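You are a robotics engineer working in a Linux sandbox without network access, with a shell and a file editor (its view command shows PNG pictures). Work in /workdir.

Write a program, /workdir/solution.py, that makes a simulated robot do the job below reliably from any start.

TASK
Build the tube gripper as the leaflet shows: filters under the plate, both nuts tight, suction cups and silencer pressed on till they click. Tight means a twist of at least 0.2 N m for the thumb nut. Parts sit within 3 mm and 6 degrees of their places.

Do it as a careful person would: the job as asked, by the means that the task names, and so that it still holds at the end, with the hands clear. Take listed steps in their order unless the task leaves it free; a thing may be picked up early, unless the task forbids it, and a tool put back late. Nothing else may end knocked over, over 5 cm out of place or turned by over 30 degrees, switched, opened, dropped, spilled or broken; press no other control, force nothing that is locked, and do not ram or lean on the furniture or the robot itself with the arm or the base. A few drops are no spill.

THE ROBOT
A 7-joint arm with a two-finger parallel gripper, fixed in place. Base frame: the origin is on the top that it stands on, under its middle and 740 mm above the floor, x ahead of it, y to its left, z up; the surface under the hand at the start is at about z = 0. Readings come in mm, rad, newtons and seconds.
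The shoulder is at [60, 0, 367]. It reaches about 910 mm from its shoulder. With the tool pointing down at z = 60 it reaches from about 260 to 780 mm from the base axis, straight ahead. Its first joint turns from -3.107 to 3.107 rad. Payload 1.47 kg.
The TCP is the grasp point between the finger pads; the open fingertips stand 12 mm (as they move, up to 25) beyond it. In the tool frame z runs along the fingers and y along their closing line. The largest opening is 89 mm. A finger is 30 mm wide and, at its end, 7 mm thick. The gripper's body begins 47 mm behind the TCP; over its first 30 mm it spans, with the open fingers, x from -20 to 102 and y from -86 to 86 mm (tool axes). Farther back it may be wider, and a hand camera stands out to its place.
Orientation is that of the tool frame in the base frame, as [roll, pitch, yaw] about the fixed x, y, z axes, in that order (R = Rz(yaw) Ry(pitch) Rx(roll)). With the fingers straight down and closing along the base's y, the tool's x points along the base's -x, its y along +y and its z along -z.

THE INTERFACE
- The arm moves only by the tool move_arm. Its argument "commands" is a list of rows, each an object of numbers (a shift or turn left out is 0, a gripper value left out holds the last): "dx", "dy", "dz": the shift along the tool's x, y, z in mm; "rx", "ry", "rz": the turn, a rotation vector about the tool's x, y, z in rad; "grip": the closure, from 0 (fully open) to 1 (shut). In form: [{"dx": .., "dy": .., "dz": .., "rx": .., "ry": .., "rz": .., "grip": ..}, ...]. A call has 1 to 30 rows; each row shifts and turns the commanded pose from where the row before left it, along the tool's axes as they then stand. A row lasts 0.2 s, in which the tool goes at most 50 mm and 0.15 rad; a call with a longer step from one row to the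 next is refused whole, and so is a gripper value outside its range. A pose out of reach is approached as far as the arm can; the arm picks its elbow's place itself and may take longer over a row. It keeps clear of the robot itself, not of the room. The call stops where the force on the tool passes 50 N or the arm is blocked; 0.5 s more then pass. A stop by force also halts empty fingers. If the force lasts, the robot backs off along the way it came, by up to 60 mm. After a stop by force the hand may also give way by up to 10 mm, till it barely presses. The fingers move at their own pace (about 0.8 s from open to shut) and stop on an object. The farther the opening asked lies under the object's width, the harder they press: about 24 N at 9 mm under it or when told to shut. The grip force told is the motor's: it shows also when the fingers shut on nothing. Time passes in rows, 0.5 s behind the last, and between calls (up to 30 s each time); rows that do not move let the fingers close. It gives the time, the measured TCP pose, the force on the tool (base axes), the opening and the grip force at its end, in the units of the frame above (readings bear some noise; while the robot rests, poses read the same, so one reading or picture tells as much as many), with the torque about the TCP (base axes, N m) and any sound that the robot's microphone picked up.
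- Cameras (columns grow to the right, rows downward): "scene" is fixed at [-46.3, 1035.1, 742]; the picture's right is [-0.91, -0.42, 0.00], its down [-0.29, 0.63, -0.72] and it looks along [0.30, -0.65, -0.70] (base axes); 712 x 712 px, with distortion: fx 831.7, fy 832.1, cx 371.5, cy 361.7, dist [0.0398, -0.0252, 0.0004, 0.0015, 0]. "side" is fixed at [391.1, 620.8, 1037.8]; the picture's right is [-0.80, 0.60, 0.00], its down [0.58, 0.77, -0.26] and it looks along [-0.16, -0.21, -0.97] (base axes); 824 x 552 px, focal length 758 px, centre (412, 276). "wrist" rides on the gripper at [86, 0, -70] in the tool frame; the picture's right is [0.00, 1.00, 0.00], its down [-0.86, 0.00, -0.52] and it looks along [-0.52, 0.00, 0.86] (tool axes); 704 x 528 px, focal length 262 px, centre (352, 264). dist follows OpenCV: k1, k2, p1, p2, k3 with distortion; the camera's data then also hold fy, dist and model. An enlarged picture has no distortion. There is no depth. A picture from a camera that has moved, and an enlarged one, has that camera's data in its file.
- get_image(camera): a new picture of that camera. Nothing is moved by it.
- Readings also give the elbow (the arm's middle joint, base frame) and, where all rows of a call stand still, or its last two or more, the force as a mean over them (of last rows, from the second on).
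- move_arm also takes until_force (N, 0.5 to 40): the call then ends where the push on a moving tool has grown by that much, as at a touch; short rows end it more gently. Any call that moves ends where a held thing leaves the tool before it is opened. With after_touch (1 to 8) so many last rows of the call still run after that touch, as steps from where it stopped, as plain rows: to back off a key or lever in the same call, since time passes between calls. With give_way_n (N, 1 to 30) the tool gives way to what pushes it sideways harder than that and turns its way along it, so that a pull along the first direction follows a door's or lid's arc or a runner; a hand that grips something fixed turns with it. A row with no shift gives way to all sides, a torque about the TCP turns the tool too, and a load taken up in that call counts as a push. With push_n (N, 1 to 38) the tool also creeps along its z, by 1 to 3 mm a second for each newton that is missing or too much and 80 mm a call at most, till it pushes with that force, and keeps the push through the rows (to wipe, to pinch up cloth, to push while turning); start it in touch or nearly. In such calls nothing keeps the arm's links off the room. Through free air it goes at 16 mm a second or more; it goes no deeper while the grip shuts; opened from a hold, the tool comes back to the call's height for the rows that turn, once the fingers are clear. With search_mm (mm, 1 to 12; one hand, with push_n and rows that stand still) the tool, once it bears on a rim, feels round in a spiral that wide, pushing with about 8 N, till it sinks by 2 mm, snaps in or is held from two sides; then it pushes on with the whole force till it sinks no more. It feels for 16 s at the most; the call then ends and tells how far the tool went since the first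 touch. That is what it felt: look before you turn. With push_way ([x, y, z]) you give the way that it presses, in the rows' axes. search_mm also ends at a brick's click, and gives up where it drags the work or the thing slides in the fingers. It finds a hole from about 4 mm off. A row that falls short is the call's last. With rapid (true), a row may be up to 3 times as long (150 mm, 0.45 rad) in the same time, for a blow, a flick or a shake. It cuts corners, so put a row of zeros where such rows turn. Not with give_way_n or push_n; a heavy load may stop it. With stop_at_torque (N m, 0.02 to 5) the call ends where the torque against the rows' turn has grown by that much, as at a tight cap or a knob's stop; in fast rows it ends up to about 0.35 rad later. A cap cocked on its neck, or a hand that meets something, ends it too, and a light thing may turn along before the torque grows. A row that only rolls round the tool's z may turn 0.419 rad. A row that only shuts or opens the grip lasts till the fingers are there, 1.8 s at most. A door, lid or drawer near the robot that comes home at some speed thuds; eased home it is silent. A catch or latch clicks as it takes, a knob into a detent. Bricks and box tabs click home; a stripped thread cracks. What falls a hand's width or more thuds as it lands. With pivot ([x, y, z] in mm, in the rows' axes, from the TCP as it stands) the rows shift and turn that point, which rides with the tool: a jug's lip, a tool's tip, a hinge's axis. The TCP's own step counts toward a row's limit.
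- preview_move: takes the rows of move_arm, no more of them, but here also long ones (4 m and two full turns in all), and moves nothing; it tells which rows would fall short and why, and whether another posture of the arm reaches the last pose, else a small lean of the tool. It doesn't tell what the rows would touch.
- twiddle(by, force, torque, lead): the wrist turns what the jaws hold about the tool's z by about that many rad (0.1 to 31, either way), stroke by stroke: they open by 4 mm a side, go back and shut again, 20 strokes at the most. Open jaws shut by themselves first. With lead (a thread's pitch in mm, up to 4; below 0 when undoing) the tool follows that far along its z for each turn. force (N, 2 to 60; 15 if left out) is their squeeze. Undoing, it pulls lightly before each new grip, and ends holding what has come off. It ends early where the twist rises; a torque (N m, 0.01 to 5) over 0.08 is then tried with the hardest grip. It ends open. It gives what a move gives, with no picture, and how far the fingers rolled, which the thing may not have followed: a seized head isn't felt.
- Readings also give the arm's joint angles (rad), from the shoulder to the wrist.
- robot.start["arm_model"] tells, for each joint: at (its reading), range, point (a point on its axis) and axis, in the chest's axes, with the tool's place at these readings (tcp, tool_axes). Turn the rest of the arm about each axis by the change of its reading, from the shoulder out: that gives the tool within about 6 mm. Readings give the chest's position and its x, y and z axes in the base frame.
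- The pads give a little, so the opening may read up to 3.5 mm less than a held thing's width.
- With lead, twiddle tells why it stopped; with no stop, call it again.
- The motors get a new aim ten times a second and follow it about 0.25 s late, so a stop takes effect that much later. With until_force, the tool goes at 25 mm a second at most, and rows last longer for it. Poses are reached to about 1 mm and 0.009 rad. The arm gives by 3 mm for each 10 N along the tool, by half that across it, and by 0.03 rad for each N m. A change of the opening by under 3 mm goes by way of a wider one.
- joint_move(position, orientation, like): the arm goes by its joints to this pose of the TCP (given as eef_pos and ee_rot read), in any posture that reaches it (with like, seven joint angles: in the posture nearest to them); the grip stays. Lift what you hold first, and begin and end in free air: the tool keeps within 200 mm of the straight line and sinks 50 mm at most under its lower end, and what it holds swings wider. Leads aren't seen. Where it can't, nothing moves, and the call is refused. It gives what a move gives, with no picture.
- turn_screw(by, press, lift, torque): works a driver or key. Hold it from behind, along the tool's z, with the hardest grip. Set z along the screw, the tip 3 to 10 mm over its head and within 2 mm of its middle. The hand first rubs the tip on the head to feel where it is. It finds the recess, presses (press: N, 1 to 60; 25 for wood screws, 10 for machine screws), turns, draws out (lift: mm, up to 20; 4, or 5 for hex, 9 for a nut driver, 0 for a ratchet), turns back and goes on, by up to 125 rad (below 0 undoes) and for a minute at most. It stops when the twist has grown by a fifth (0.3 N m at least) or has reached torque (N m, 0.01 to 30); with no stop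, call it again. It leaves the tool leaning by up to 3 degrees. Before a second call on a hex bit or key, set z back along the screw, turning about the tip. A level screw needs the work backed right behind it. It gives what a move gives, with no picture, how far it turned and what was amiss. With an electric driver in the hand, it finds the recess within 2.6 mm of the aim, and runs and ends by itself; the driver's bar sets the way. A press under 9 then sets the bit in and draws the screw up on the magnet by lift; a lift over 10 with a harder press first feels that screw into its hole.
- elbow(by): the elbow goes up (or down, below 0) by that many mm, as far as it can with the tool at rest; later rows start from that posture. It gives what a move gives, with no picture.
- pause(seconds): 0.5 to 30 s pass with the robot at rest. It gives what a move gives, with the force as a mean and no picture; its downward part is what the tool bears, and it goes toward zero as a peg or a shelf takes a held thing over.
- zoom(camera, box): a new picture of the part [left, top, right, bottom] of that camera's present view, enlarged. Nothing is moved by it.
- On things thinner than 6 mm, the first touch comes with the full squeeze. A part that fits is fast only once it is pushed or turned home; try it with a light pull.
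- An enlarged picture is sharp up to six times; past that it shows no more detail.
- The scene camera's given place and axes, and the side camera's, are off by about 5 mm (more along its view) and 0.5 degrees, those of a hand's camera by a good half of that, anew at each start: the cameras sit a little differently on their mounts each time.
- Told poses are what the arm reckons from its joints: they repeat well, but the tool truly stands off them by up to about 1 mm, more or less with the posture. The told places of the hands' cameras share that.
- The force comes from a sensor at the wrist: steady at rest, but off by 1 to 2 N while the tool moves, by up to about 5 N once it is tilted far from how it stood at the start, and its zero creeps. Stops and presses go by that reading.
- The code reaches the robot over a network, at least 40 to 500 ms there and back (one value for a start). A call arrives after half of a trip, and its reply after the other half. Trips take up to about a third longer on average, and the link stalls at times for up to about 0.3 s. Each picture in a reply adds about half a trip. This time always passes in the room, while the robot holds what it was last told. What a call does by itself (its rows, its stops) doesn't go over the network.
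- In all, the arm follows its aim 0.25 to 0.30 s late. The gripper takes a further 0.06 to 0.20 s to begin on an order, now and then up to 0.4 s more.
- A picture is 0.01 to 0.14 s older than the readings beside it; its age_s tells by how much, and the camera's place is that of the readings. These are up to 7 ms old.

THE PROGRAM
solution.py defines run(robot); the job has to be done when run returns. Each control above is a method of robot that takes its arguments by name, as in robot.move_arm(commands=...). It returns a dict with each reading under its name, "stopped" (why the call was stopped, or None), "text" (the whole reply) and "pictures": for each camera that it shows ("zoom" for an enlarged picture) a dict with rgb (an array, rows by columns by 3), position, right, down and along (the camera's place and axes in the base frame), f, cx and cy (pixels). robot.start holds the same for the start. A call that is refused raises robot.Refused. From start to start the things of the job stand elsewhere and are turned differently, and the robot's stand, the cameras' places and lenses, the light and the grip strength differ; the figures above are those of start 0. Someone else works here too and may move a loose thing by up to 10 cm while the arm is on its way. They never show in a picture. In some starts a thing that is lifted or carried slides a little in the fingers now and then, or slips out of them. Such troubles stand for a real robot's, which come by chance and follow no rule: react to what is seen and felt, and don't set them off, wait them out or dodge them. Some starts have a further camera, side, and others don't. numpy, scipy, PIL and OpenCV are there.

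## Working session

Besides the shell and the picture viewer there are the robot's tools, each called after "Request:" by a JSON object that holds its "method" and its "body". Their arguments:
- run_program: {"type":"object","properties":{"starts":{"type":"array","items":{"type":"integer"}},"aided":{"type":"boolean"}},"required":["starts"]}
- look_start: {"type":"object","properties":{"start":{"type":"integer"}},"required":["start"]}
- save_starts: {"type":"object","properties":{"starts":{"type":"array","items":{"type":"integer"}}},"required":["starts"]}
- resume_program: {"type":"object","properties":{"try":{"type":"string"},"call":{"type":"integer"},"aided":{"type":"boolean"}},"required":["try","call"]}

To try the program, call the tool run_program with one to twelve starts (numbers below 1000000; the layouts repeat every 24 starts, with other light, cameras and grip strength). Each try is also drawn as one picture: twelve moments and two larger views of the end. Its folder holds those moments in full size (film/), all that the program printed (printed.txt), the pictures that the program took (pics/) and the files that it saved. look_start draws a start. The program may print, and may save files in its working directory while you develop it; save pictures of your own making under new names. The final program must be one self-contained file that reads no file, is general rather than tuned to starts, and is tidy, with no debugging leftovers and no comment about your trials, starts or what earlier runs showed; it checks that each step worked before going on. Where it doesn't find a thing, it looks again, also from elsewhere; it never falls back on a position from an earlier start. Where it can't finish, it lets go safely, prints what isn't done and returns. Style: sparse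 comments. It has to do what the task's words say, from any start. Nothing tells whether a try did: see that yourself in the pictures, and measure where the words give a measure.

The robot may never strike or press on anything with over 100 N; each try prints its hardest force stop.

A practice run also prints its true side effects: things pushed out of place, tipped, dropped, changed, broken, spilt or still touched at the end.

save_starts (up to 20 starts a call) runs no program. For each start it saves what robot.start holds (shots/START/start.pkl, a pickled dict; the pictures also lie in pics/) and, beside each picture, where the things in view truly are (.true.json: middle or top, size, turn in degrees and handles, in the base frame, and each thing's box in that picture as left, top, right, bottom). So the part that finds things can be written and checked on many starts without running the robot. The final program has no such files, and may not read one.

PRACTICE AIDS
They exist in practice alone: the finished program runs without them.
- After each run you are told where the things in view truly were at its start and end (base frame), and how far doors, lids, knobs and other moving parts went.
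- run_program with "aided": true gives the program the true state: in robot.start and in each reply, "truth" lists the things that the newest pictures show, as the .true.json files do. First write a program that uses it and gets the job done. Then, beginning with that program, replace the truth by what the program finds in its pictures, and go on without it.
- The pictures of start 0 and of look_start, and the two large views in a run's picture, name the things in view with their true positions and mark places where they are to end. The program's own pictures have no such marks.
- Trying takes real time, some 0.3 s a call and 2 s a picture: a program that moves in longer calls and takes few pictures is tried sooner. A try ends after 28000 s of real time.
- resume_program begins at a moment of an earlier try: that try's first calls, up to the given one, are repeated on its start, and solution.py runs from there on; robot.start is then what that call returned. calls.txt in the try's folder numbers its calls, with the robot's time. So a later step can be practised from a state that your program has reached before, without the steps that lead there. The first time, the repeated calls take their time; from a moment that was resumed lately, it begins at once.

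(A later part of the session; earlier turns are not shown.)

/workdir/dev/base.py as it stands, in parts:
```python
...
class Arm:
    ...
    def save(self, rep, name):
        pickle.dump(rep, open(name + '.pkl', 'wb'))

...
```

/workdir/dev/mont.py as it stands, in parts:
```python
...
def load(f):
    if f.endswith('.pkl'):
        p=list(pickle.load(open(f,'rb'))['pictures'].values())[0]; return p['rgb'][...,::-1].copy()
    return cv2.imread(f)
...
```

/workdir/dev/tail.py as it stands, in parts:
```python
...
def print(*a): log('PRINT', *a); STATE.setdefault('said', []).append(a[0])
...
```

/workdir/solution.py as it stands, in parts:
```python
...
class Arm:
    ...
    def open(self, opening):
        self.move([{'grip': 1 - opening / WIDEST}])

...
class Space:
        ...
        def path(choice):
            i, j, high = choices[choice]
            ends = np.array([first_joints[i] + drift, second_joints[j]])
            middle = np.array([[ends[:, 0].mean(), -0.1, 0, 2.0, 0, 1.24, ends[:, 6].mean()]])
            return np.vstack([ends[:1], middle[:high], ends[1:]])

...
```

Request:
{"method": "run_program", "body": {"starts": [132,133,134,135,136,137,138,139,140,141,142,143]}}

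```text
start 132: the program ran to its end; ended at 920 s after 525 calls; force stops 0; side effects: none; picture: runs/040_start132/film.png
truly, at the start (base frame, mm): bronze filter middle [618.0, -167.0, 11.0], turned 130.0 degrees; bronze filter middle [524.0, -115.0, 11.0], turned -36.0 degrees; bronze filter middle [217.0, -325.0, 11.0], turned -84.0 degrees; cup plate middle [768.0, -172.0, 14.0], turned 127.0 degrees; thumb nut middle [186.0, -415.0, 8.0], turned 97.0 degrees; thumb nut middle [-64.0, -369.0, 8.0], turned 158.0 degrees; suction cup middle [335.0, -388.0, 13.0], turned 67.0 degrees; suction cup middle [285.0, -447.0, 13.0], turned -164.0 degrees; suction cup middle [96.0, -150.0, 13.0], turned 49.0 degrees; suction cup middle [215.0, -98.0, 13.0], turned -76.0 degrees; suction cup middle [463.0, -213.0, 13.0], turned 32.0 degrees; suction cup middle [367.0, -106.0, 13.0], turned 93.0 degrees; silencer middle [471.0, -358.0, 21.0], turned 138.0 degrees; leaflet middle [358.0, -583.0, 133.0], turned -178.0 degrees
truly, at the end (base frame, mm): bronze filter middle [350.0, -255.0, 51.0], turned 132.0 degrees; bronze filter middle [300.0, -255.0, 51.0], turned -41.0 degrees; bronze filter middle [400.0, -256.0, 51.0], turned -79.0 degrees; cup plate middle [350.0, -256.0, 68.0], turned 0.0 degrees; thumb nut middle [450.0, -255.0, 75.0], turned 127.0 degrees; thumb nut middle [250.0, -255.0, 75.0], turned 173.0 degrees; suction cup middle [350.0, -273.0, 86.0], turned 95.0 degrees; suction cup middle [300.0, -239.0, 86.0], turned 60.0 degrees; suction cup middle [350.0, -239.0, 86.0], turned 49.0 degrees; suction cup middle [300.0, -273.0, 86.0], turned -106.0 degrees; suction cup middle [400.0, -239.0, 86.0], turned 32.0 degrees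; suction cup middle [400.0, -273.0, 86.0], turned 168.0 degrees; silencer middle [290.0, -199.0, 55.0], turned -177.0 degrees; leaflet middle [358.0, -583.0, 133.0], turned -178.0 degrees
The tube gripper is built.

start 133: the program ran to its end; ended at 1039 s after 593 calls; force stops 0; side effects: none; picture: runs/040_start133/film.png
truly, at the start (base frame, mm): bronze filter middle [725.0, -206.0, 11.0], turned 64.0 degrees; bronze filter middle [534.0, -155.0, 11.0], turned -2.0 degrees; bronze filter middle [555.0, -448.0, 11.0], turned -119.0 degrees; cup plate middle [602.0, -366.0, 20.0], turned -62.0 degrees; thumb nut middle [-19.0, -299.0, 10.0], turned -103.0 degrees; thumb nut middle [309.0, -463.0, 8.0], turned -68.0 degrees; suction cup middle [249.0, -399.0, 13.0], turned -91.0 degrees; suction cup middle [46.0, -328.0, 19.0], turned -20.0 degrees; suction cup middle [213.0, -327.0, 11.0], turned 89.0 degrees; suction cup middle [342.0, -142.0, 13.0], turned -123.0 degrees; suction cup middle [106.0, -319.0, 19.0], turned -65.0 degrees; suction cup middle [-16.0, -145.0, 13.0], turned 108.0 degrees; silencer middle [358.0, -401.0, 21.0], turned -17.0 degrees; leaflet middle [318.0, -605.0, 133.0], turned -179.0 degrees
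truly, at the end (base frame, mm): bronze filter middle [399.0, -305.0, 51.0], turned 67.0 degrees; bronze filter middle [351.0, -306.0, 51.0], turned 5.0 degrees; bronze filter middle [300.0, -305.0, 51.0], turned -118.0 degrees; cup plate middle [350.0, -305.0, 68.0], turned 0.0 degrees; thumb nut middle [250.0, -305.0, 75.0], turned -159.0 degrees; thumb nut middle [450.0, -305.0, 75.0], turned -90.0 degrees; suction cup middle [350.0, -322.0, 86.0], turned -27.0 degrees; suction cup middle [400.0, -288.0, 86.0], turned -152.0 degrees; suction cup middle [350.0, -288.0, 86.0], turned -12.0 degrees; suction cup middle [300.0, -322.0, 86.0], turned -154.0 degrees; suction cup middle [300.0, -288.0, 86.0], turned -125.0 degrees; suction cup middle [400.0, -322.0, 86.0], turned 152.0 degrees; silencer middle [290.0, -249.0, 55.0], turned 28.0 degrees; leaflet middle [318.0, -605.0, 133.0], turned -179.0 degrees
Trying again: the arm was stopped: the held thing left the tool; the commanded pose is now the measured one.
The tube gripper is built.

start 134: the program ran to its end; ended at 871 s after 506 calls; force stops 0; side effects: none; picture: runs/040_start134/film.png
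truly, at the start (base frame, mm): bronze filter middle [746.0, 12.0, 11.0], turned 35.0 degrees; bronze filter middle [446.0, -118.0, 11.0], turned 54.0 degrees; bronze filter middle [478.0, -69.0, 11.0], turned 107.0 degrees; cup plate middle [769.0, -279.0, 32.0], turned -19.0 degrees; thumb nut middle [386.0, -63.0, 8.0], turned 77.0 degrees; thumb nut middle [387.0, -375.0, 8.0], turned 37.0 degrees; suction cup middle [294.0, -59.0, 13.0], turned 142.0 degrees; suction cup middle [517.0, -303.0, 13.0], turned -48.0 degrees; suction cup middle [357.0, -127.0, 13.0], turned -75.0 degrees; suction cup middle [46.0, -175.0, 13.0], turned -3.0 degrees; suction cup middle [216.0, -223.0, 19.0], turned -59.0 degrees; suction cup middle [303.0, -357.0, 13.0], turned 25.0 degrees; silencer middle [324.0, -267.0, 21.0], turned -78.0 degrees; leaflet middle [422.0, -529.0, 133.0], turned 176.0 degrees
truly, at the end (base frame, mm): bronze filter middle [500.0, -205.0, 51.0], turned 33.0 degrees; bronze filter middle [400.0, -204.0, 51.0], turned 54.0 degrees; bronze filter middle [451.0, -206.0, 51.0], turned 79.0 degrees; cup plate middle [451.0, -206.0, 68.0], turned 0.0 degrees; thumb nut middle [350.0, -205.0, 75.0], turned 48.0 degrees; thumb nut middle [550.0, -205.0, 75.0], turned 18.0 degrees; suction cup middle [501.0, -222.0, 86.0], turned -176.0 degrees; suction cup middle [451.0, -223.0, 86.0], turned -47.0 degrees; suction cup middle [451.0, -189.0, 86.0], turned -135.0 degrees; suction cup middle [501.0, -188.0, 86.0], turned -3.0 degrees; suction cup middle [401.0, -189.0, 86.0], turned -133.0 degrees; suction cup middle [401.0, -223.0, 86.0], turned -5.0 degrees; silencer middle [390.0, -149.0, 55.0], turned -63.0 degrees; leaflet middle [422.0, -529.0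, 133.0], turned 176.0 degrees
The tube gripper is built.

start 135: the program ran to its end; ended at 1097 s after 513 calls; force stops 0; side effects: none; picture: runs/040_start135/film.png
truly, at the start (base frame, mm): bronze filter middle [435.0, 159.0, 11.0], turned 24.0 degrees; bronze filter middle [332.0, -45.0, 11.0], turned -53.0 degrees; bronze filter middle [473.0, 180.0, 11.0], turned -116.0 degrees; cup plate middle [275.0, 276.0, 32.0], turned 22.0 degrees; thumb nut middle [811.0, -163.0, 8.0], turned -60.0 degrees; thumb nut middle [515.0, 94.0, 8.0], turned 156.0 degrees; suction cup middle [618.0, -358.0, 13.0], turned -114.0 degrees; suction cup middle [748.0, -110.0, 13.0], turned 144.0 degrees; suction cup middle [610.0, -56.0, 13.0], turned 121.0 degrees; suction cup middle [316.0, -135.0, 13.0], turned 36.0 degrees; suction cup middle [600.0, -186.0, 19.0], turned -10.0 degrees; suction cup middle [837.0, -230.0, 13.0], turned -166.0 degrees; silencer middle [567.0, 21.0, 21.0], turned 75.0 degrees
truly, at the end (base frame, mm): bronze filter middle [463.0, -32.0, 51.0], turned 25.0 degrees; bronze filter middle [428.0, 3.0, 51.0], turned -57.0 degrees; bronze filter middle [499.0, -67.0, 51.0], turned -117.0 degrees; cup plate middle [463.0, -32.0, 68.0], turned -45.0 degrees; thumb nut middle [392.0, 39.0, 75.0], turned 27.0 degrees; thumb nut middle [534.0, -103.0, 75.0], turned 123.0 degrees; suction cup middle [475.0, -20.0, 86.0], turned -99.0 degrees; suction cup middle [416.0, -8.0, 86.0], turned -2.0 degrees; suction cup middle [510.0, -55.0, 86.0], turned 136.0 degrees; suction cup middle [486.0, -79.0, 86.0], turned -69.0 degrees; suction cup middle [451.0, -44.0, 86.0], turned -11.0 degrees; suction cup middle [440.0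, 16.0, 86.0], turned -2.0 degrees; silencer middle [466.0, -114.0, 55.0], turned 59.0 degrees; leaflet middle [696.0, 183.0, 133.0], turned -41.0 degrees
The tube gripper is built.

start 136: the program ran to its end; ended at 843 s after 513 calls; force stops 0; side effects: none; picture: runs/040_start136/film.png
truly, at the start (base frame, mm): bronze filter middle [124.0, 486.0, 11.0], turned -151.0 degrees; bronze filter middle [169.0, 564.0, 11.0], turned -30.0 degrees; bronze filter middle [266.0, 490.0, 11.0], turned -38.0 degrees; cup plate middle [337.0, 554.0, 26.0], turned -86.0 degrees; thumb nut middle [337.0, 98.0, 14.0], turned 157.0 degrees; thumb nut middle [483.0, -38.0, 8.0], turned 100.0 degrees; suction cup middle [375.0, 399.0, 13.0], turned -46.0 degrees; suction cup middle [411.0, 167.0, 13.0], turned 53.0 degrees; suction cup middle [202.0, 276.0, 13.0], turned -164.0 degrees; suction cup middle [394.0, 290.0, 13.0], turned -72.0 degrees; suction cup middle [477.0, 222.0, 13.0], turned -11.0 degrees; suction cup middle [293.0, 29.0, 19.0], turned 84.0 degrees; silencer middle [413.0, 250.0, 21.0], turned 29.0 degrees
truly, at the end (base frame, mm): bronze filter middle [305.0, 300.0, 51.0], turned -155.0 degrees; bronze filter middle [305.0, 350.0, 51.0], turned -30.0 degrees; bronze filter middle [305.0, 250.0, 51.0], turned -38.0 degrees; cup plate middle [304.0, 299.0, 68.0], turned -90.0 degrees; thumb nut middle [305.0, 200.0, 75.0], turned 138.0 degrees; thumb nut middle [305.0, 400.0, 75.0], turned 85.0 degrees; suction cup middle [321.0, 300.0, 86.0], turned -16.0 degrees; suction cup middle [287.0, 249.0, 86.0], turned 68.0 degrees; suction cup middle [287.0, 299.0, 86.0], turned 77.0 degrees; suction cup middle [321.0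, 250.0, 86.0], turned -28.0 degrees; suction cup middle [321.0, 350.0, 86.0], turned 79.0 degrees; suction cup middle [287.0, 349.0, 86.0], turned 83.0 degrees; silencer middle [249.0, 240.0, 55.0], turned 44.0 degrees; leaflet middle [635.0, 333.0, 133.0], turned -92.0 degrees; taped parcel middle [625.0, 730.0, 35.0], turned -92.0 degrees
The tube gripper is built.

start 137: the program ran to its end; ended at 909 s after 488 calls; force stops 0; side effects: none; picture: runs/040_start137/film.png
truly, at the start (base frame, mm): bronze filter middle [466.0, 573.0, 11.0], turned 111.0 degrees; bronze filter middle [196.0, 302.0, 11.0], turned 4.0 degrees; bronze filter middle [399.0, 194.0, 11.0], turned -52.0 degrees; cup plate middle [252.0, 631.0, 14.0], turned 84.0 degrees; thumb nut middle [291.0, -125.0, 8.0], turned -56.0 degrees; thumb nut middle [233.0, 100.0, 8.0], turned 80.0 degrees; suction cup middle [388.0, -70.0, 19.0], turned 173.0 degrees; suction cup middle [360.0, 361.0, 13.0], turned 97.0 degrees; suction cup middle [434.0, 138.0, 13.0], turned 106.0 degrees; suction cup middle [492.0, 321.0, 13.0], turned -112.0 degrees; suction cup middle [345.0, -156.0, 13.0], turned -83.0 degrees; suction cup middle [207.0, -43.0, 13.0], turned 89.0 degrees; silencer middle [310.0, -48.0, 27.0], turned -115.0 degrees; taped parcel middle [625.0, -180.0, 28.0], turned -88.0 degrees
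truly, at the end (base frame, mm): bronze filter middle [305.0, 300.0, 51.0], turned 78.0 degrees; bronze filter middle [305.0, 250.0, 51.0], turned 4.0 degrees; bronze filter middle [305.0, 200.0, 51.0], turned -49.0 degrees; cup plate middle [306.0, 250.0, 68.0], turned 90.0 degrees; thumb nut middle [305.0, 350.0, 75.0], turned -30.0 degrees; thumb nut middle [305.0, 150.0, 75.0], turned 60.0 degrees; suction cup middle [289.0, 200.0, 86.0], turned 172.0 degrees; suction cup middle [289.0, 250.0, 86.0], turned 97.0 degrees; suction cup middle [289.0, 300.0, 86.0], turned 122.0 degrees; suction cup middle [323.0, 250.0, 86.0], turned -97.0 degrees; suction cup middle [323.0, 200.0, 86.0], turned -53.0 degrees; suction cup middle [323.0, 300.0, 86.0], turned 164.0 degrees; silencer middle [249.0, 190.0, 55.0], turned -100.0 degrees; leaflet middle [645.0, 280.0, 133.0], turned -89.0 degrees
The tube gripper is built.

start 138: the program ran to its end; ended at 951 s after 544 calls; force stops 0; side effects: none; picture: runs/040_start138/film.png
truly, at the start (base frame, mm): bronze filter middle [205.0, 618.0, 11.0], turned 148.0 degrees; bronze filter middle [249.0, 478.0, 11.0], turned 74.0 degrees; bronze filter middle [183.0, 289.0, 11.0], turned -7.0 degrees; cup plate middle [272.0, 645.0, 24.0], turned 161.0 degrees; thumb nut middle [356.0, 285.0, 16.0], turned 46.0 degrees; thumb nut middle [308.0, 139.0, 14.0], turned 120.0 degrees; suction cup middle [410.0, 188.0, 13.0], turned -169.0 degrees; suction cup middle [479.0, 196.0, 13.0], turned 15.0 degrees; suction cup middle [197.0, -23.0, 13.0], turned -46.0 degrees; suction cup middle [343.0, 40.0, 19.0], turned -112.0 degrees; suction cup middle [237.0, 162.0, 13.0], turned 42.0 degrees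; suction cup middle [305.0, -126.0, 13.0], turned -18.0 degrees; silencer middle [341.0, 87.0, 27.0], turned 116.0 degrees; taped parcel middle [625.0, -130.0, 28.0], turned -88.0 degrees; leaflet middle [619.0, 334.0, 133.0], turned -86.0 degrees
truly, at the end (base frame, mm): bronze filter middle [305.0, 301.0, 51.0], turned 153.0 degrees; bronze filter middle [305.0, 251.0, 51.0], turned 72.0 degrees; bronze filter middle [305.0, 350.0, 51.0], turned -7.0 degrees; cup plate middle [305.0, 301.0, 68.0], turned 90.0 degrees; thumb nut middle [305.0, 400.0, 75.0], turned 25.0 degrees; thumb nut middle [305.0, 200.0, 75.0], turned 101.0 degrees; suction cup middle [322.0, 351.0, 86.0], turned -139.0 degrees; suction cup middle [322.0, 301.0, 86.0], turned 29.0 degrees; suction cup middle [322.0, 251.0, 86.0], turned -48.0 degrees; suction cup middle [288.0, 301.0, 86.0], turned -112.0 degrees; suction cup middle [288.0, 251.0, 86.0], turned 41.0 degrees; suction cup middle [288.0, 351.0, 86.0], turned -28.0 degrees; silencer middle [249.0, 240.0, 55.0], turned 116.0 degrees; leaflet middle [619.0, 334.0, 133.0], turned -86.0 degrees
Trying again: the arm was stopped: the held thing left the tool; the commanded pose is now the measured one.
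The tube gripper is built.

start 139: the program ran to its end; ended at 825 s after 505 calls; force stops 0; side effects: none; picture: runs/040_start139/film.png
truly, at the start (base frame, mm): bronze filter middle [140.0, 536.0, 11.0], turned -110.0 degrees; bronze filter middle [184.0, 556.0, 11.0], turned -100.0 degrees; bronze filter middle [170.0, 358.0, 11.0], turned -112.0 degrees; cup plate middle [306.0, 622.0, 18.0], turned -76.0 degrees; thumb nut middle [301.0, -67.0, 11.0], turned 25.0 degrees; thumb nut middle [317.0, -5.0, 14.0], turned -3.0 degrees; suction cup middle [458.0, 156.0, 13.0], turned -21.0 degrees; suction cup middle [466.0, 35.0, 13.0], turned 9.0 degrees; suction cup middle [340.0, 43.0, 19.0], turned -121.0 degrees; suction cup middle [255.0, 450.0, 13.0], turned -78.0 degrees; suction cup middle [217.0, 285.0, 13.0], turned -53.0 degrees; suction cup middle [396.0, 289.0, 13.0], turned 169.0 degrees; silencer middle [190.0, 238.0, 21.0], turned 116.0 degrees; leaflet middle [630.0, 286.0, 133.0], turned -88.0 degrees
truly, at the end (base frame, mm): bronze filter middle [305.0, 351.0, 51.0], turned -110.0 degrees; bronze filter middle [305.0, 300.0, 51.0], turned -97.0 degrees; bronze filter middle [304.0, 250.0, 51.0], turned -113.0 degrees; cup plate middle [305.0, 300.0, 68.0], turned -90.0 degrees; thumb nut middle [305.0, 400.0, 75.0], turned 60.0 degrees; thumb nut middle [305.0, 200.0, 75.0], turned -20.0 degrees; suction cup middle [288.0, 300.0, 86.0], turned -80.0 degrees; suction cup middle [322.0, 250.0, 86.0], turned 40.0 degrees; suction cup middle [288.0, 350.0, 86.0], turned -122.0 degrees; suction cup middle [322.0, 300.0, 86.0], turned -47.0 degrees; suction cup middle [322.0, 350.0, 86.0], turned -38.0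 degrees; suction cup middle [288.0, 250.0, 86.0], turned 140.0 degrees; silencer middle [249.0, 240.0, 55.0], turned 56.0 degrees; leaflet middle [630.0, 286.0, 133.0], turned -88.0 degrees
The tube gripper is built.

start 140: the program ran to its end; ended at 849 s after 513 calls; force stops 0; side effects: none; picture: runs/040_start140/film.png
truly, at the start (base frame, mm): bronze filter middle [396.0, 359.0, 11.0], turned 18.0 degrees; bronze filter middle [454.0, 387.0, 11.0], turned -103.0 degrees; bronze filter middle [127.0, 550.0, 11.0], turned 157.0 degrees; cup plate middle [201.0, 485.0, 14.0], turned -18.0 degrees; thumb nut middle [406.0, 253.0, 8.0], turned 106.0 degrees; thumb nut middle [189.0, -12.0, 8.0], turned -104.0 degrees; suction cup middle [482.0, 28.0, 13.0], turned 109.0 degrees; suction cup middle [440.0, 126.0, 13.0], turned -32.0 degrees; suction cup middle [441.0, 181.0, 13.0], turned 143.0 degrees; suction cup middle [205.0, 153.0, 13.0], turned 145.0 degrees; suction cup middle [148.0, 328.0, 13.0], turned 38.0 degrees; suction cup middle [376.0, -119.0, 13.0], turned 126.0 degrees; silencer middle [321.0, 4.0, 27.0], turned 47.0 degrees; leaflet middle [621.0, 280.0, 133.0], turned -97.0 degrees
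truly, at the end (base frame, mm): bronze filter middle [305.0, 301.0, 51.0], turned 15.0 degrees; bronze filter middle [305.0, 350.0, 51.0], turned -108.0 degrees; bronze filter middle [305.0, 250.0, 51.0], turned 154.0 degrees; cup plate middle [305.0, 300.0, 68.0], turned -90.0 degrees; thumb nut middle [305.0, 400.0, 75.0], turned 88.0 degrees; thumb nut middle [305.0, 200.0, 75.0], turned -120.0 degrees; suction cup middle [287.0, 250.0, 86.0], turned 109.0 degrees; suction cup middle [321.0, 250.0, 86.0], turned -92.0 degrees; suction cup middle [288.0, 300.0, 86.0], turned 54.0 degrees; suction cup middle [322.0, 300.0, 86.0], turned 176.0 degrees; suction cup middle [288.0, 350.0, 86.0], turned -22.0 degrees; suction cup middle [322.0, 350.0, 86.0], turned 111.0 degrees; silencer middle [249.0, 240.0, 55.0], turned 47.0 degrees; leaflet middle [621.0, 280.0, 133.0], turned -97.0 degrees; taped parcel middle [625.0, 730.0, 35.0], turned -92.0 degrees
The tube gripper is built.

start 141: the program ran to its end; ended at 957 s after 499 calls; force stops 0; side effects: none; picture: runs/040_start141/film.png
truly, at the start (base frame, mm): bronze filter middle [487.0, -272.0, 11.0], turned -130.0 degrees; bronze filter middle [379.0, -145.0, 11.0], turned 72.0 degrees; bronze filter middle [232.0, -193.0, 11.0], turned -165.0 degrees; cup plate middle [631.0, -272.0, 14.0], turned 123.0 degrees; thumb nut middle [223.0, -414.0, 8.0], turned -111.0 degrees; thumb nut middle [7.0, -404.0, 14.0], turned -3.0 degrees; suction cup middle [128.0, -369.0, 13.0], turned -121.0 degrees; suction cup middle [67.0, -204.0, 13.0], turned 7.0 degrees; suction cup middle [-135.0, -279.0, 13.0], turned 90.0 degrees; suction cup middle [253.0, -478.0, 13.0], turned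 146.0 degrees; suction cup middle [-57.0, -351.0, 19.0], turned -83.0 degrees; suction cup middle [155.0, -465.0, 13.0], turned -31.0 degrees; silencer middle [0.0, -344.0, 27.0], turned 90.0 degrees; leaflet middle [220.0, -638.0, 133.0], turned -176.0 degrees; taped parcel middle [-180.0, -625.0, 28.0], turned -178.0 degrees
truly, at the end (base frame, mm): bronze filter middle [200.0, -306.0, 51.0], turned -147.0 degrees; bronze filter middle [250.0, -305.0, 51.0], turned 69.0 degrees; bronze filter middle [300.0, -305.0, 51.0], turned -161.0 degrees; cup plate middle [251.0, -306.0, 68.0], turned -180.0 degrees; thumb nut middle [350.0, -305.0, 75.0], turned -129.0 degrees; thumb nut middle [150.0, -305.0, 75.0], turned -20.0 degrees; suction cup middle [301.0, -289.0, 86.0], turned -105.0 degrees; suction cup middle [251.0, -323.0, 86.0], turned 37.0 degrees; suction cup middle [201.0, -289.0, 86.0], turned 149.0 degrees; suction cup middle [201.0, -323.0, 86.0], turned 57.0 degrees; suction cup middle [251.0, -289.0, 86.0], turned -68.0 degrees; suction cup middle [301.0, -323.0, 86.0], turned 28.0 degrees; silencer middle [190.0, -249.0, 55.0], turned 105.0 degrees; leaflet middle [220.0, -638.0, 133.0], turned -176.0 degrees
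The tube gripper is built.

start 142: the program ran to its end; ended at 912 s after 502 calls; force stops 0; side effects: none; picture: runs/040_start142/film.png
truly, at the start (base frame, mm): bronze filter middle [538.0, 31.0, 11.0], turned -150.0 degrees; bronze filter middle [305.0, -58.0, 11.0], turned 180.0 degrees; bronze filter middle [505.0, 114.0, 11.0], turned 20.0 degrees; cup plate middle [296.0, 257.0, 32.0], turned 136.0 degrees; thumb nut middle [613.0, 19.0, 8.0], turned 13.0 degrees; thumb nut middle [753.0, -190.0, 14.0], turned -134.0 degrees; suction cup middle [704.0, -80.0, 13.0], turned -79.0 degrees; suction cup middle [554.0, -354.0, 13.0], turned 49.0 degrees; suction cup middle [507.0, -4.0, 21.0], turned -167.0 degrees; suction cup middle [399.0, -140.0, 13.0], turned -88.0 degrees; suction cup middle [517.0, -167.0, 13.0], turned -66.0 degrees; suction cup middle [716.0, -366.0, 13.0], turned 56.0 degrees; silencer middle [374.0, -197.0, 21.0], turned -127.0 degrees
truly, at the end (base frame, mm): bronze filter middle [464.0, -32.0, 51.0], turned -146.0 degrees; bronze filter middle [499.0, -67.0, 51.0], turned 28.0 degrees; cup plate middle [464.0, -32.0, 68.0], turned -45.0 degrees; thumb nut middle [392.0, 39.0, 75.0], turned -5.0 degrees; thumb nut middle [534.0, -103.0, 75.0], turned -149.0 degrees; suction cup middle [512.0, -56.0, 86.0], turned -94.0 degrees; suction cup middle [452.0, -44.0, 86.0], turned 34.0 degrees; suction cup middle [417.0, -9.0, 86.0], turned -167.0 degrees; suction cup middle [476.0, -20.0, 86.0], turned -117.0 degrees; suction cup middle [488.0, -80.0, 86.0], turned -81.0 degrees; suction cup middle [441.0, 15.0, 86.0], turned 12.0 degrees; silencer middle [466.0, -114.0, 55.0], turned 9.0 degrees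; leaflet middle [650.0, 191.0, 133.0], turned -46.0 degrees
The tube gripper is built.

start 143: the program ran to its end; ended at 1018 s after 509 calls; force stops 0; side effects: none; picture: runs/040_start143/film.png
truly, at the start (base frame, mm): bronze filter middle [142.0, 438.0, 11.0], turned -87.0 degrees; bronze filter middle [210.0, 641.0, 11.0], turned 27.0 degrees; bronze filter middle [228.0, 439.0, 11.0], turned 87.0 degrees; cup plate middle [99.0, 688.0, 14.0], turned -43.0 degrees; thumb nut middle [434.0, 172.0, 8.0], turned -22.0 degrees; thumb nut middle [325.0, 4.0, 14.0], turned -10.0 degrees; suction cup middle [397.0, 287.0, 13.0], turned -82.0 degrees; suction cup middle [141.0, 370.0, 13.0], turned -42.0 degrees; suction cup middle [447.0, 277.0, 13.0], turned 98.0 degrees; suction cup middle [422.0, 113.0, 13.0], turned 36.0 degrees; suction cup middle [302.0, 90.0, 19.0], turned 124.0 degrees; suction cup middle [154.0, 54.0, 13.0], turned 132.0 degrees; silencer middle [348.0, -79.0, 21.0], turned 51.0 degrees; leaflet middle [595.0, 327.0, 133.0], turned -89.0 degrees
truly, at the end (base frame, mm): bronze filter middle [255.0, 301.0, 51.0], turned -86.0 degrees; bronze filter middle [256.0, 350.0, 51.0], turned 26.0 degrees; bronze filter middle [255.0, 250.0, 51.0], turned 91.0 degrees; cup plate middle [256.0, 301.0, 68.0], turned -90.0 degrees; thumb nut middle [255.0, 400.0, 75.0], turned -42.0 degrees; thumb nut middle [255.0, 200.0, 75.0], turned 30.0 degrees; suction cup middle [239.0, 301.0, 86.0], turned -143.0 degrees; suction cup middle [273.0, 351.0, 86.0], turned -27.0 degrees; suction cup middle [273.0, 301.0, 86.0], turned 99.0 degrees; suction cup middle [273.0, 251.0, 86.0], turned -5.0 degrees; suction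 cup middle [239.0, 351.0, 86.0], turned 109.0 degrees; suction cup middle [239.0, 251.0, 86.0], turned 132.0 degrees; silencer middle [199.0, 240.0, 55.0], turned 81.0 degrees; leaflet middle [595.0, 327.0, 133.0], turned -89.0 degrees
Trying again: the thumb nut has slipped.
The tube gripper is built.
```

```bash
cd /workdir && cmp solution.py runs/040_start142/solution.py && cmp solution.py runs/039_start127/solution.py && echo "same file" && ls runs/040_start142/pics | grep png | tr '\n' ' ' && echo && grep -n "zoom\|get_image" runs/040_start142/calls.txt | head -50 | tr '\n' ';'
python - <<'E'
import json, glob, numpy as np, os
target=np.array([428.5,3,56.])
for f in sorted(glob.glob('runs/040_start142/pics/*_zoom.json'))[:60]:
    c=json.load(open(f)); d=target-np.array(c['position']); z=d@c['along']
    u=c['cx']+c['f']*(d@c['right'])/z; v=c['cy']+c['f']*(d@c['down'])/z
    if z>0 and 0<u<704 and 0<v<528: print(os.path.basename(f), round(u),round(v),round(z),c['f'])
E
```

```text
same file
000_scene.png 000_side.png 000_wrist.png 002_wrist.png 005_wrist.png 007_wrist.png 010_zoom.png 012_zoom.png 015_zoom.png 017_zoom.png 020_wrist.png 022_wrist.png 025_wrist.png 027_wrist.png 030_wrist.png 032_wrist.png 035_zoom.png 037_zoom.png 045_zoom.png 053_zoom.png 059_zoom.png 063_zoom.png 066_zoom.png 074_zoom.png 081_zoom.png 087_zoom.png 091_zoom.png 093_zoom.png 097_zoom.png 104_zoom.png 112_zoom.png 115_zoom.png 118_zoom.png 122_zoom.png 130_zoom.png 138_zoom.png 142_zoom.png 144_zoom.png 148_zoom.png 155_zoom.png 251_zoom.png 254_zoom.png 257_zoom.png 264_zoom.png 270_zoom.png 375_zoom.png 378_zoom.png 380_zoom.png 384_zoom.png 390_zoom.png 397_zoom.png 400_zoom.png 402_zoom.png 409_zoom.png 415_zoom.png 421_zoom.png 424_zoom.png 426_zoom.png 430_zoom.png 437_zoom.png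 444_zoom.png 448_zoom.png 450_zoom.png 454_zoom.png 462_zoom.png 469_zoom.png 472_zoom.png 474_zoom.png 478_zoom.png 484_zoom.png 492_zoom.png 495_zoom.png 497_zoom.png 501_zoom.png 508_zoom.png 515_zoom.png 520_zoom.png 522_zoom.png 524_zoom.png 527_zoom.png 529_zoom.png 531_zoom.png 534_zoom.png 540_zoom.png 548_zoom.png 551_zoom.png 553_zoom.png 
2:2 3.8 s get_image;4:4 8.8 s get_image;6:6 11.3 s get_image;8:8 14.1 s zoom;10:10 18.3 s zoom;12:12 24.0 s zoom;14:14 28.4 s zoom;16:16 31.6 s get_image;18:18 35.3 s get_image;20:20 39.2 s get_image;22:22 42.4 s get_image;24:24 48.2 s get_image;26:26 51.5 s get_image;28:28 60.7 s zoom;30:30 65.7 s zoom;36:36 74.1 s zoom;42:42 83.2 s zoom;47:47 90.2 s zoom;50:50 94.0 s zoom;53:53 98.2 s zoom;59:59 107.8 s zoom;65:65 116.9 s zoom;70:70 123.9 s zoom;73:73 129.4 s zoom;75:75 132.4 s zoom;78:78 137.6 s zoom;84:84 146.8 s zoom;91:91 155.8 s zoom;94:94 159.5 s zoom;96:96 163.4 s zoom;100:100 168.2 s zoom;107:107 181.2 s zoom;114:114 193.0 s zoom;117:117 197.1 s zoom;119:119 203.0 s zoom;122:122 208.7 s zoom;128:128 218.9 s zoom;214:214 411.9 s zoom;217:217 415.5 s zoom;220:220 421.0 s zoom;226:226 433.7 s zoom;232:232 443.8 s zoom;330:330 639.8 s zoom;333:333 644.0 s zoom;335:335 647.5 s zoom;338:338 653.4 s zoom;344:344 663.0 s zoom;351:351 672.7 s zoom;354:354 676.6 s zoom;356:356 680.4 s zoom;010_zoom.json 244 296 227 527.6
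012_zoom.json 463 291 227 527.6
015_zoom.json 335 166 192 527.6
017_zoom.json 354 330 250 527.6
104_zoom.json 358 63 144 1570.9
112_zoom.json 362 295 160 1570.9
122_zoom.json 261 507 271 264.3
130_zoom.json 354 326 188 264.3
138_zoom.json 354 325 186 264.3
444_zoom.json 292 178 180 1228.8
495_zoom.json 56 395 197 743.2
```

View /workdir/runs/040_start142/film.png

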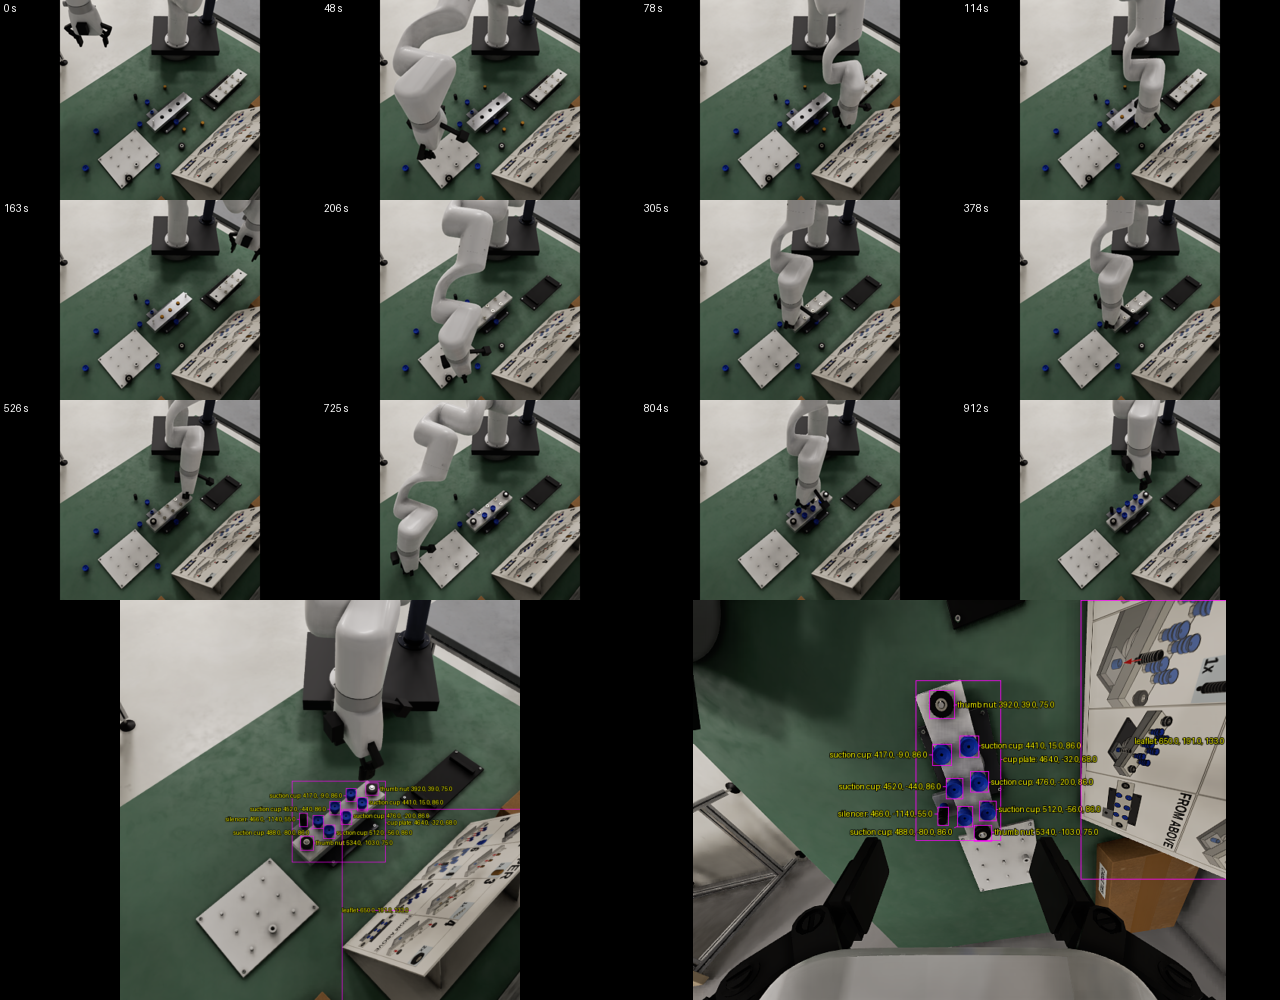

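```bash
cd /workdir && python - <<'E'
import json, numpy as np
from PIL import Image, ImageDraw
def proj(c,p):
    d=np.asarray(p)-np.array(c['position']); z=d@c['along']
    return c['cx']+c['f']*(d@c['right'])/z, c['cy']+c['f']*(d@c['down'])/z
tiles=[]
tiles.append(Image.open('runs/040_start142/pics/112_zoom.png').convert('RGB').crop((98,0,626,528)).resize((480,480)))
tiles.append(Image.open('runs/040_start142/pics/130_zoom.png').convert('RGB').crop((234,180,474,420)).resize((480,480),Image.LANCZOS))
tiles.append(Image.open('runs/040_start142/film/04_163s.png').convert('RGB'))
w=tiles[-1].width; tiles[-1]=tiles[-1].crop((int(.38*w),int(.38*w),int(.72*w),int(.72*w))).resize((480,480),Image.LANCZOS)
for n in (613,616,618):
    c=json.load(open(f'runs/039_start127/pics/{n}_zoom.json'))
    im=Image.open(f'runs/039_start127/pics/{n}_zoom.png').convert('RGB')
    u,v=proj(c,[340,-199,70]); h=int(24*c['f']/np.linalg.norm(np.array([340,-199,70])-c['position']))
    x0,y0=int(u)-h,int(v)-h; s=480/(2*h)
    t=im.crop((x0,y0,x0+2*h,y0+2*h)).resize((480,480),Image.LANCZOS).point(lambda k:255*(k/255)**0.55)
    d=ImageDraw.Draw(t)
    for a in np.linspace(0,2*np.pi,24,endpoint=False):
        u,v=proj(c,[340+7*np.cos(a),-199+7*np.sin(a),76]); u,v=(u+.5-x0)*s,(v+.5-y0)*s
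        d.ellipse((u-2,v-2,u+2,v+2),fill='red')
    tiles.append(t)
o=Image.new('RGB',(1440,960))
for k,t in enumerate(tiles): o.paste(t,(k%3*480,k//3*480))
o.save('tmp/v142_127.png')
E
grep -l "Trying" runs/039_*/printed.txt runs/040_*/printed.txt | while read f; do echo "$f: $(grep Trying $f | cut -c15-70 | tr '\n' '|')"; done
```

```text
runs/039_start123/printed.txt: the thumb nut was missed.|
runs/039_start124/printed.txt: the filter has moved.|
runs/039_start125/printed.txt: the filter did not come along.|the cup plate has moved.|
runs/039_start127/printed.txt: the arm was stopped: the held thing left the tool; the c|
runs/039_start129/printed.txt: the suction cup has moved.|
runs/039_start130/printed.txt: the thumb nut has moved.|the suction cup was missed.|
runs/039_start131/printed.txt: the arm was stopped: the held thing left the tool; the c|
runs/040_start133/printed.txt: the arm was stopped: the held thing left the tool; the c|
runs/040_start138/printed.txt: the arm was stopped: the held thing left the tool; the c|
runs/040_start143/printed.txt: the thumb nut has slipped.|
```

View /workdir/tmp/v142_127.png

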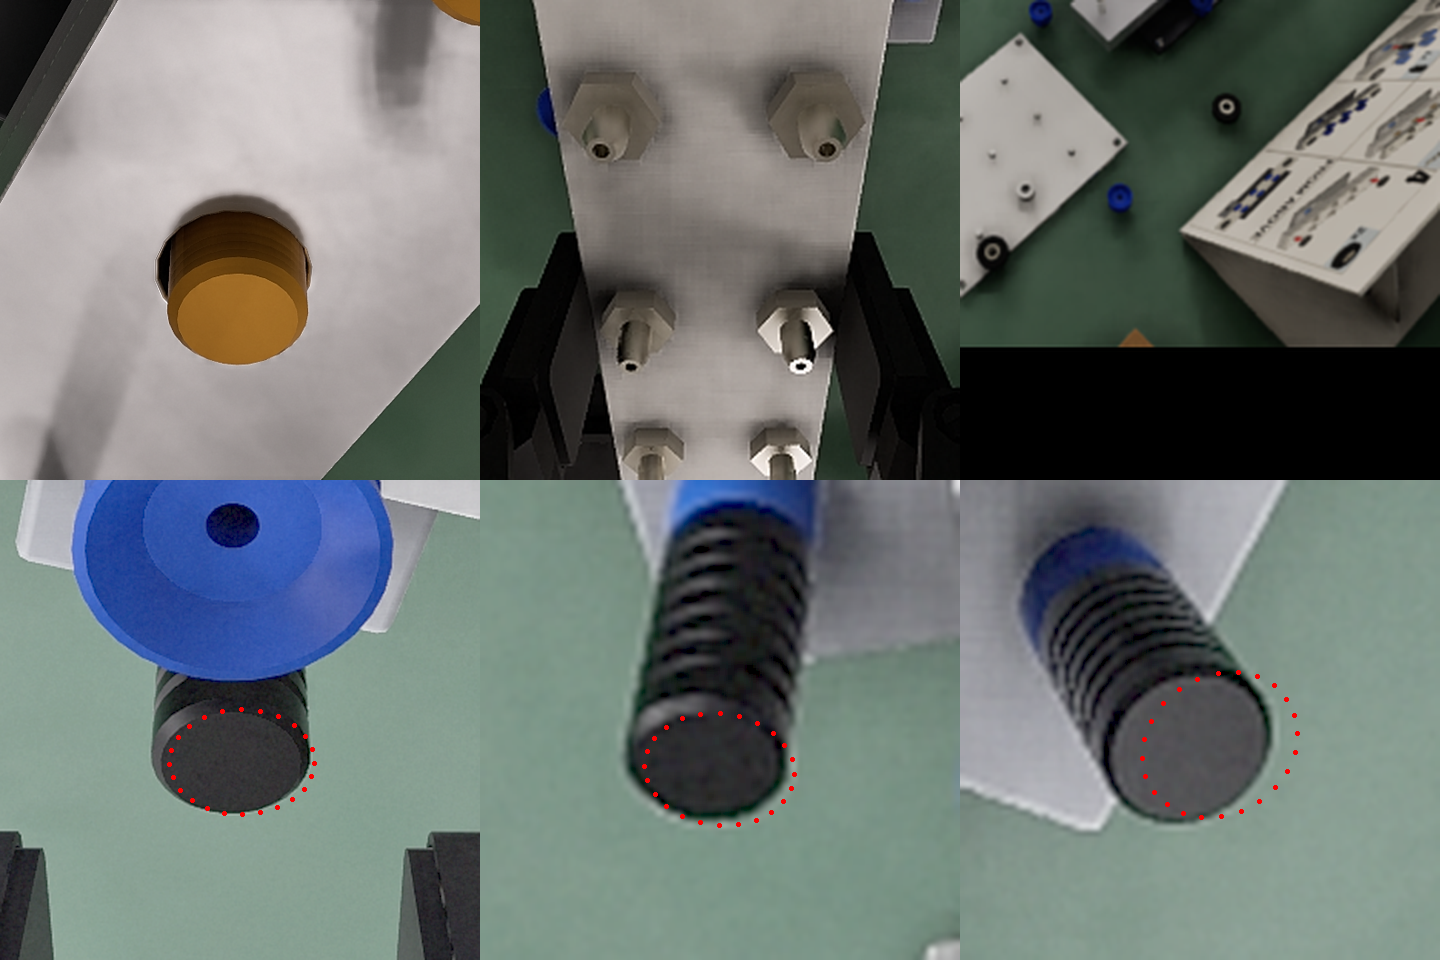

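```bash
cd /workdir && python -m py_compile solution.py && cmp solution.py runs/040_start143/solution.py && echo "identical to the file last run"; grep -nE "(^|[^.a-z_])open\(|pickle|np\.load|imread|imwrite|truth|__file__|import os" solution.py; grep -n "print(" solution.py; grep -n "#" solution.py | grep -v -- "-----"
```

```text
identical to the file last run
334:    def open(self, opening):
1575:                print(f'Trying again: {trouble}.')
1605:            print(f'Stopped: {trouble}.')
1606:    print('Not done: ' + ', '.join(seat.shape.name for seat in job.todo) if job.todo else 'The tube gripper is built.')
477:STROKE = 2.8  # rad
478:TIGHT = 0.2  # N m
1161:# price, tilt, drop
1271:        self.doubts = 0  # each one makes the next looks come from another side
```

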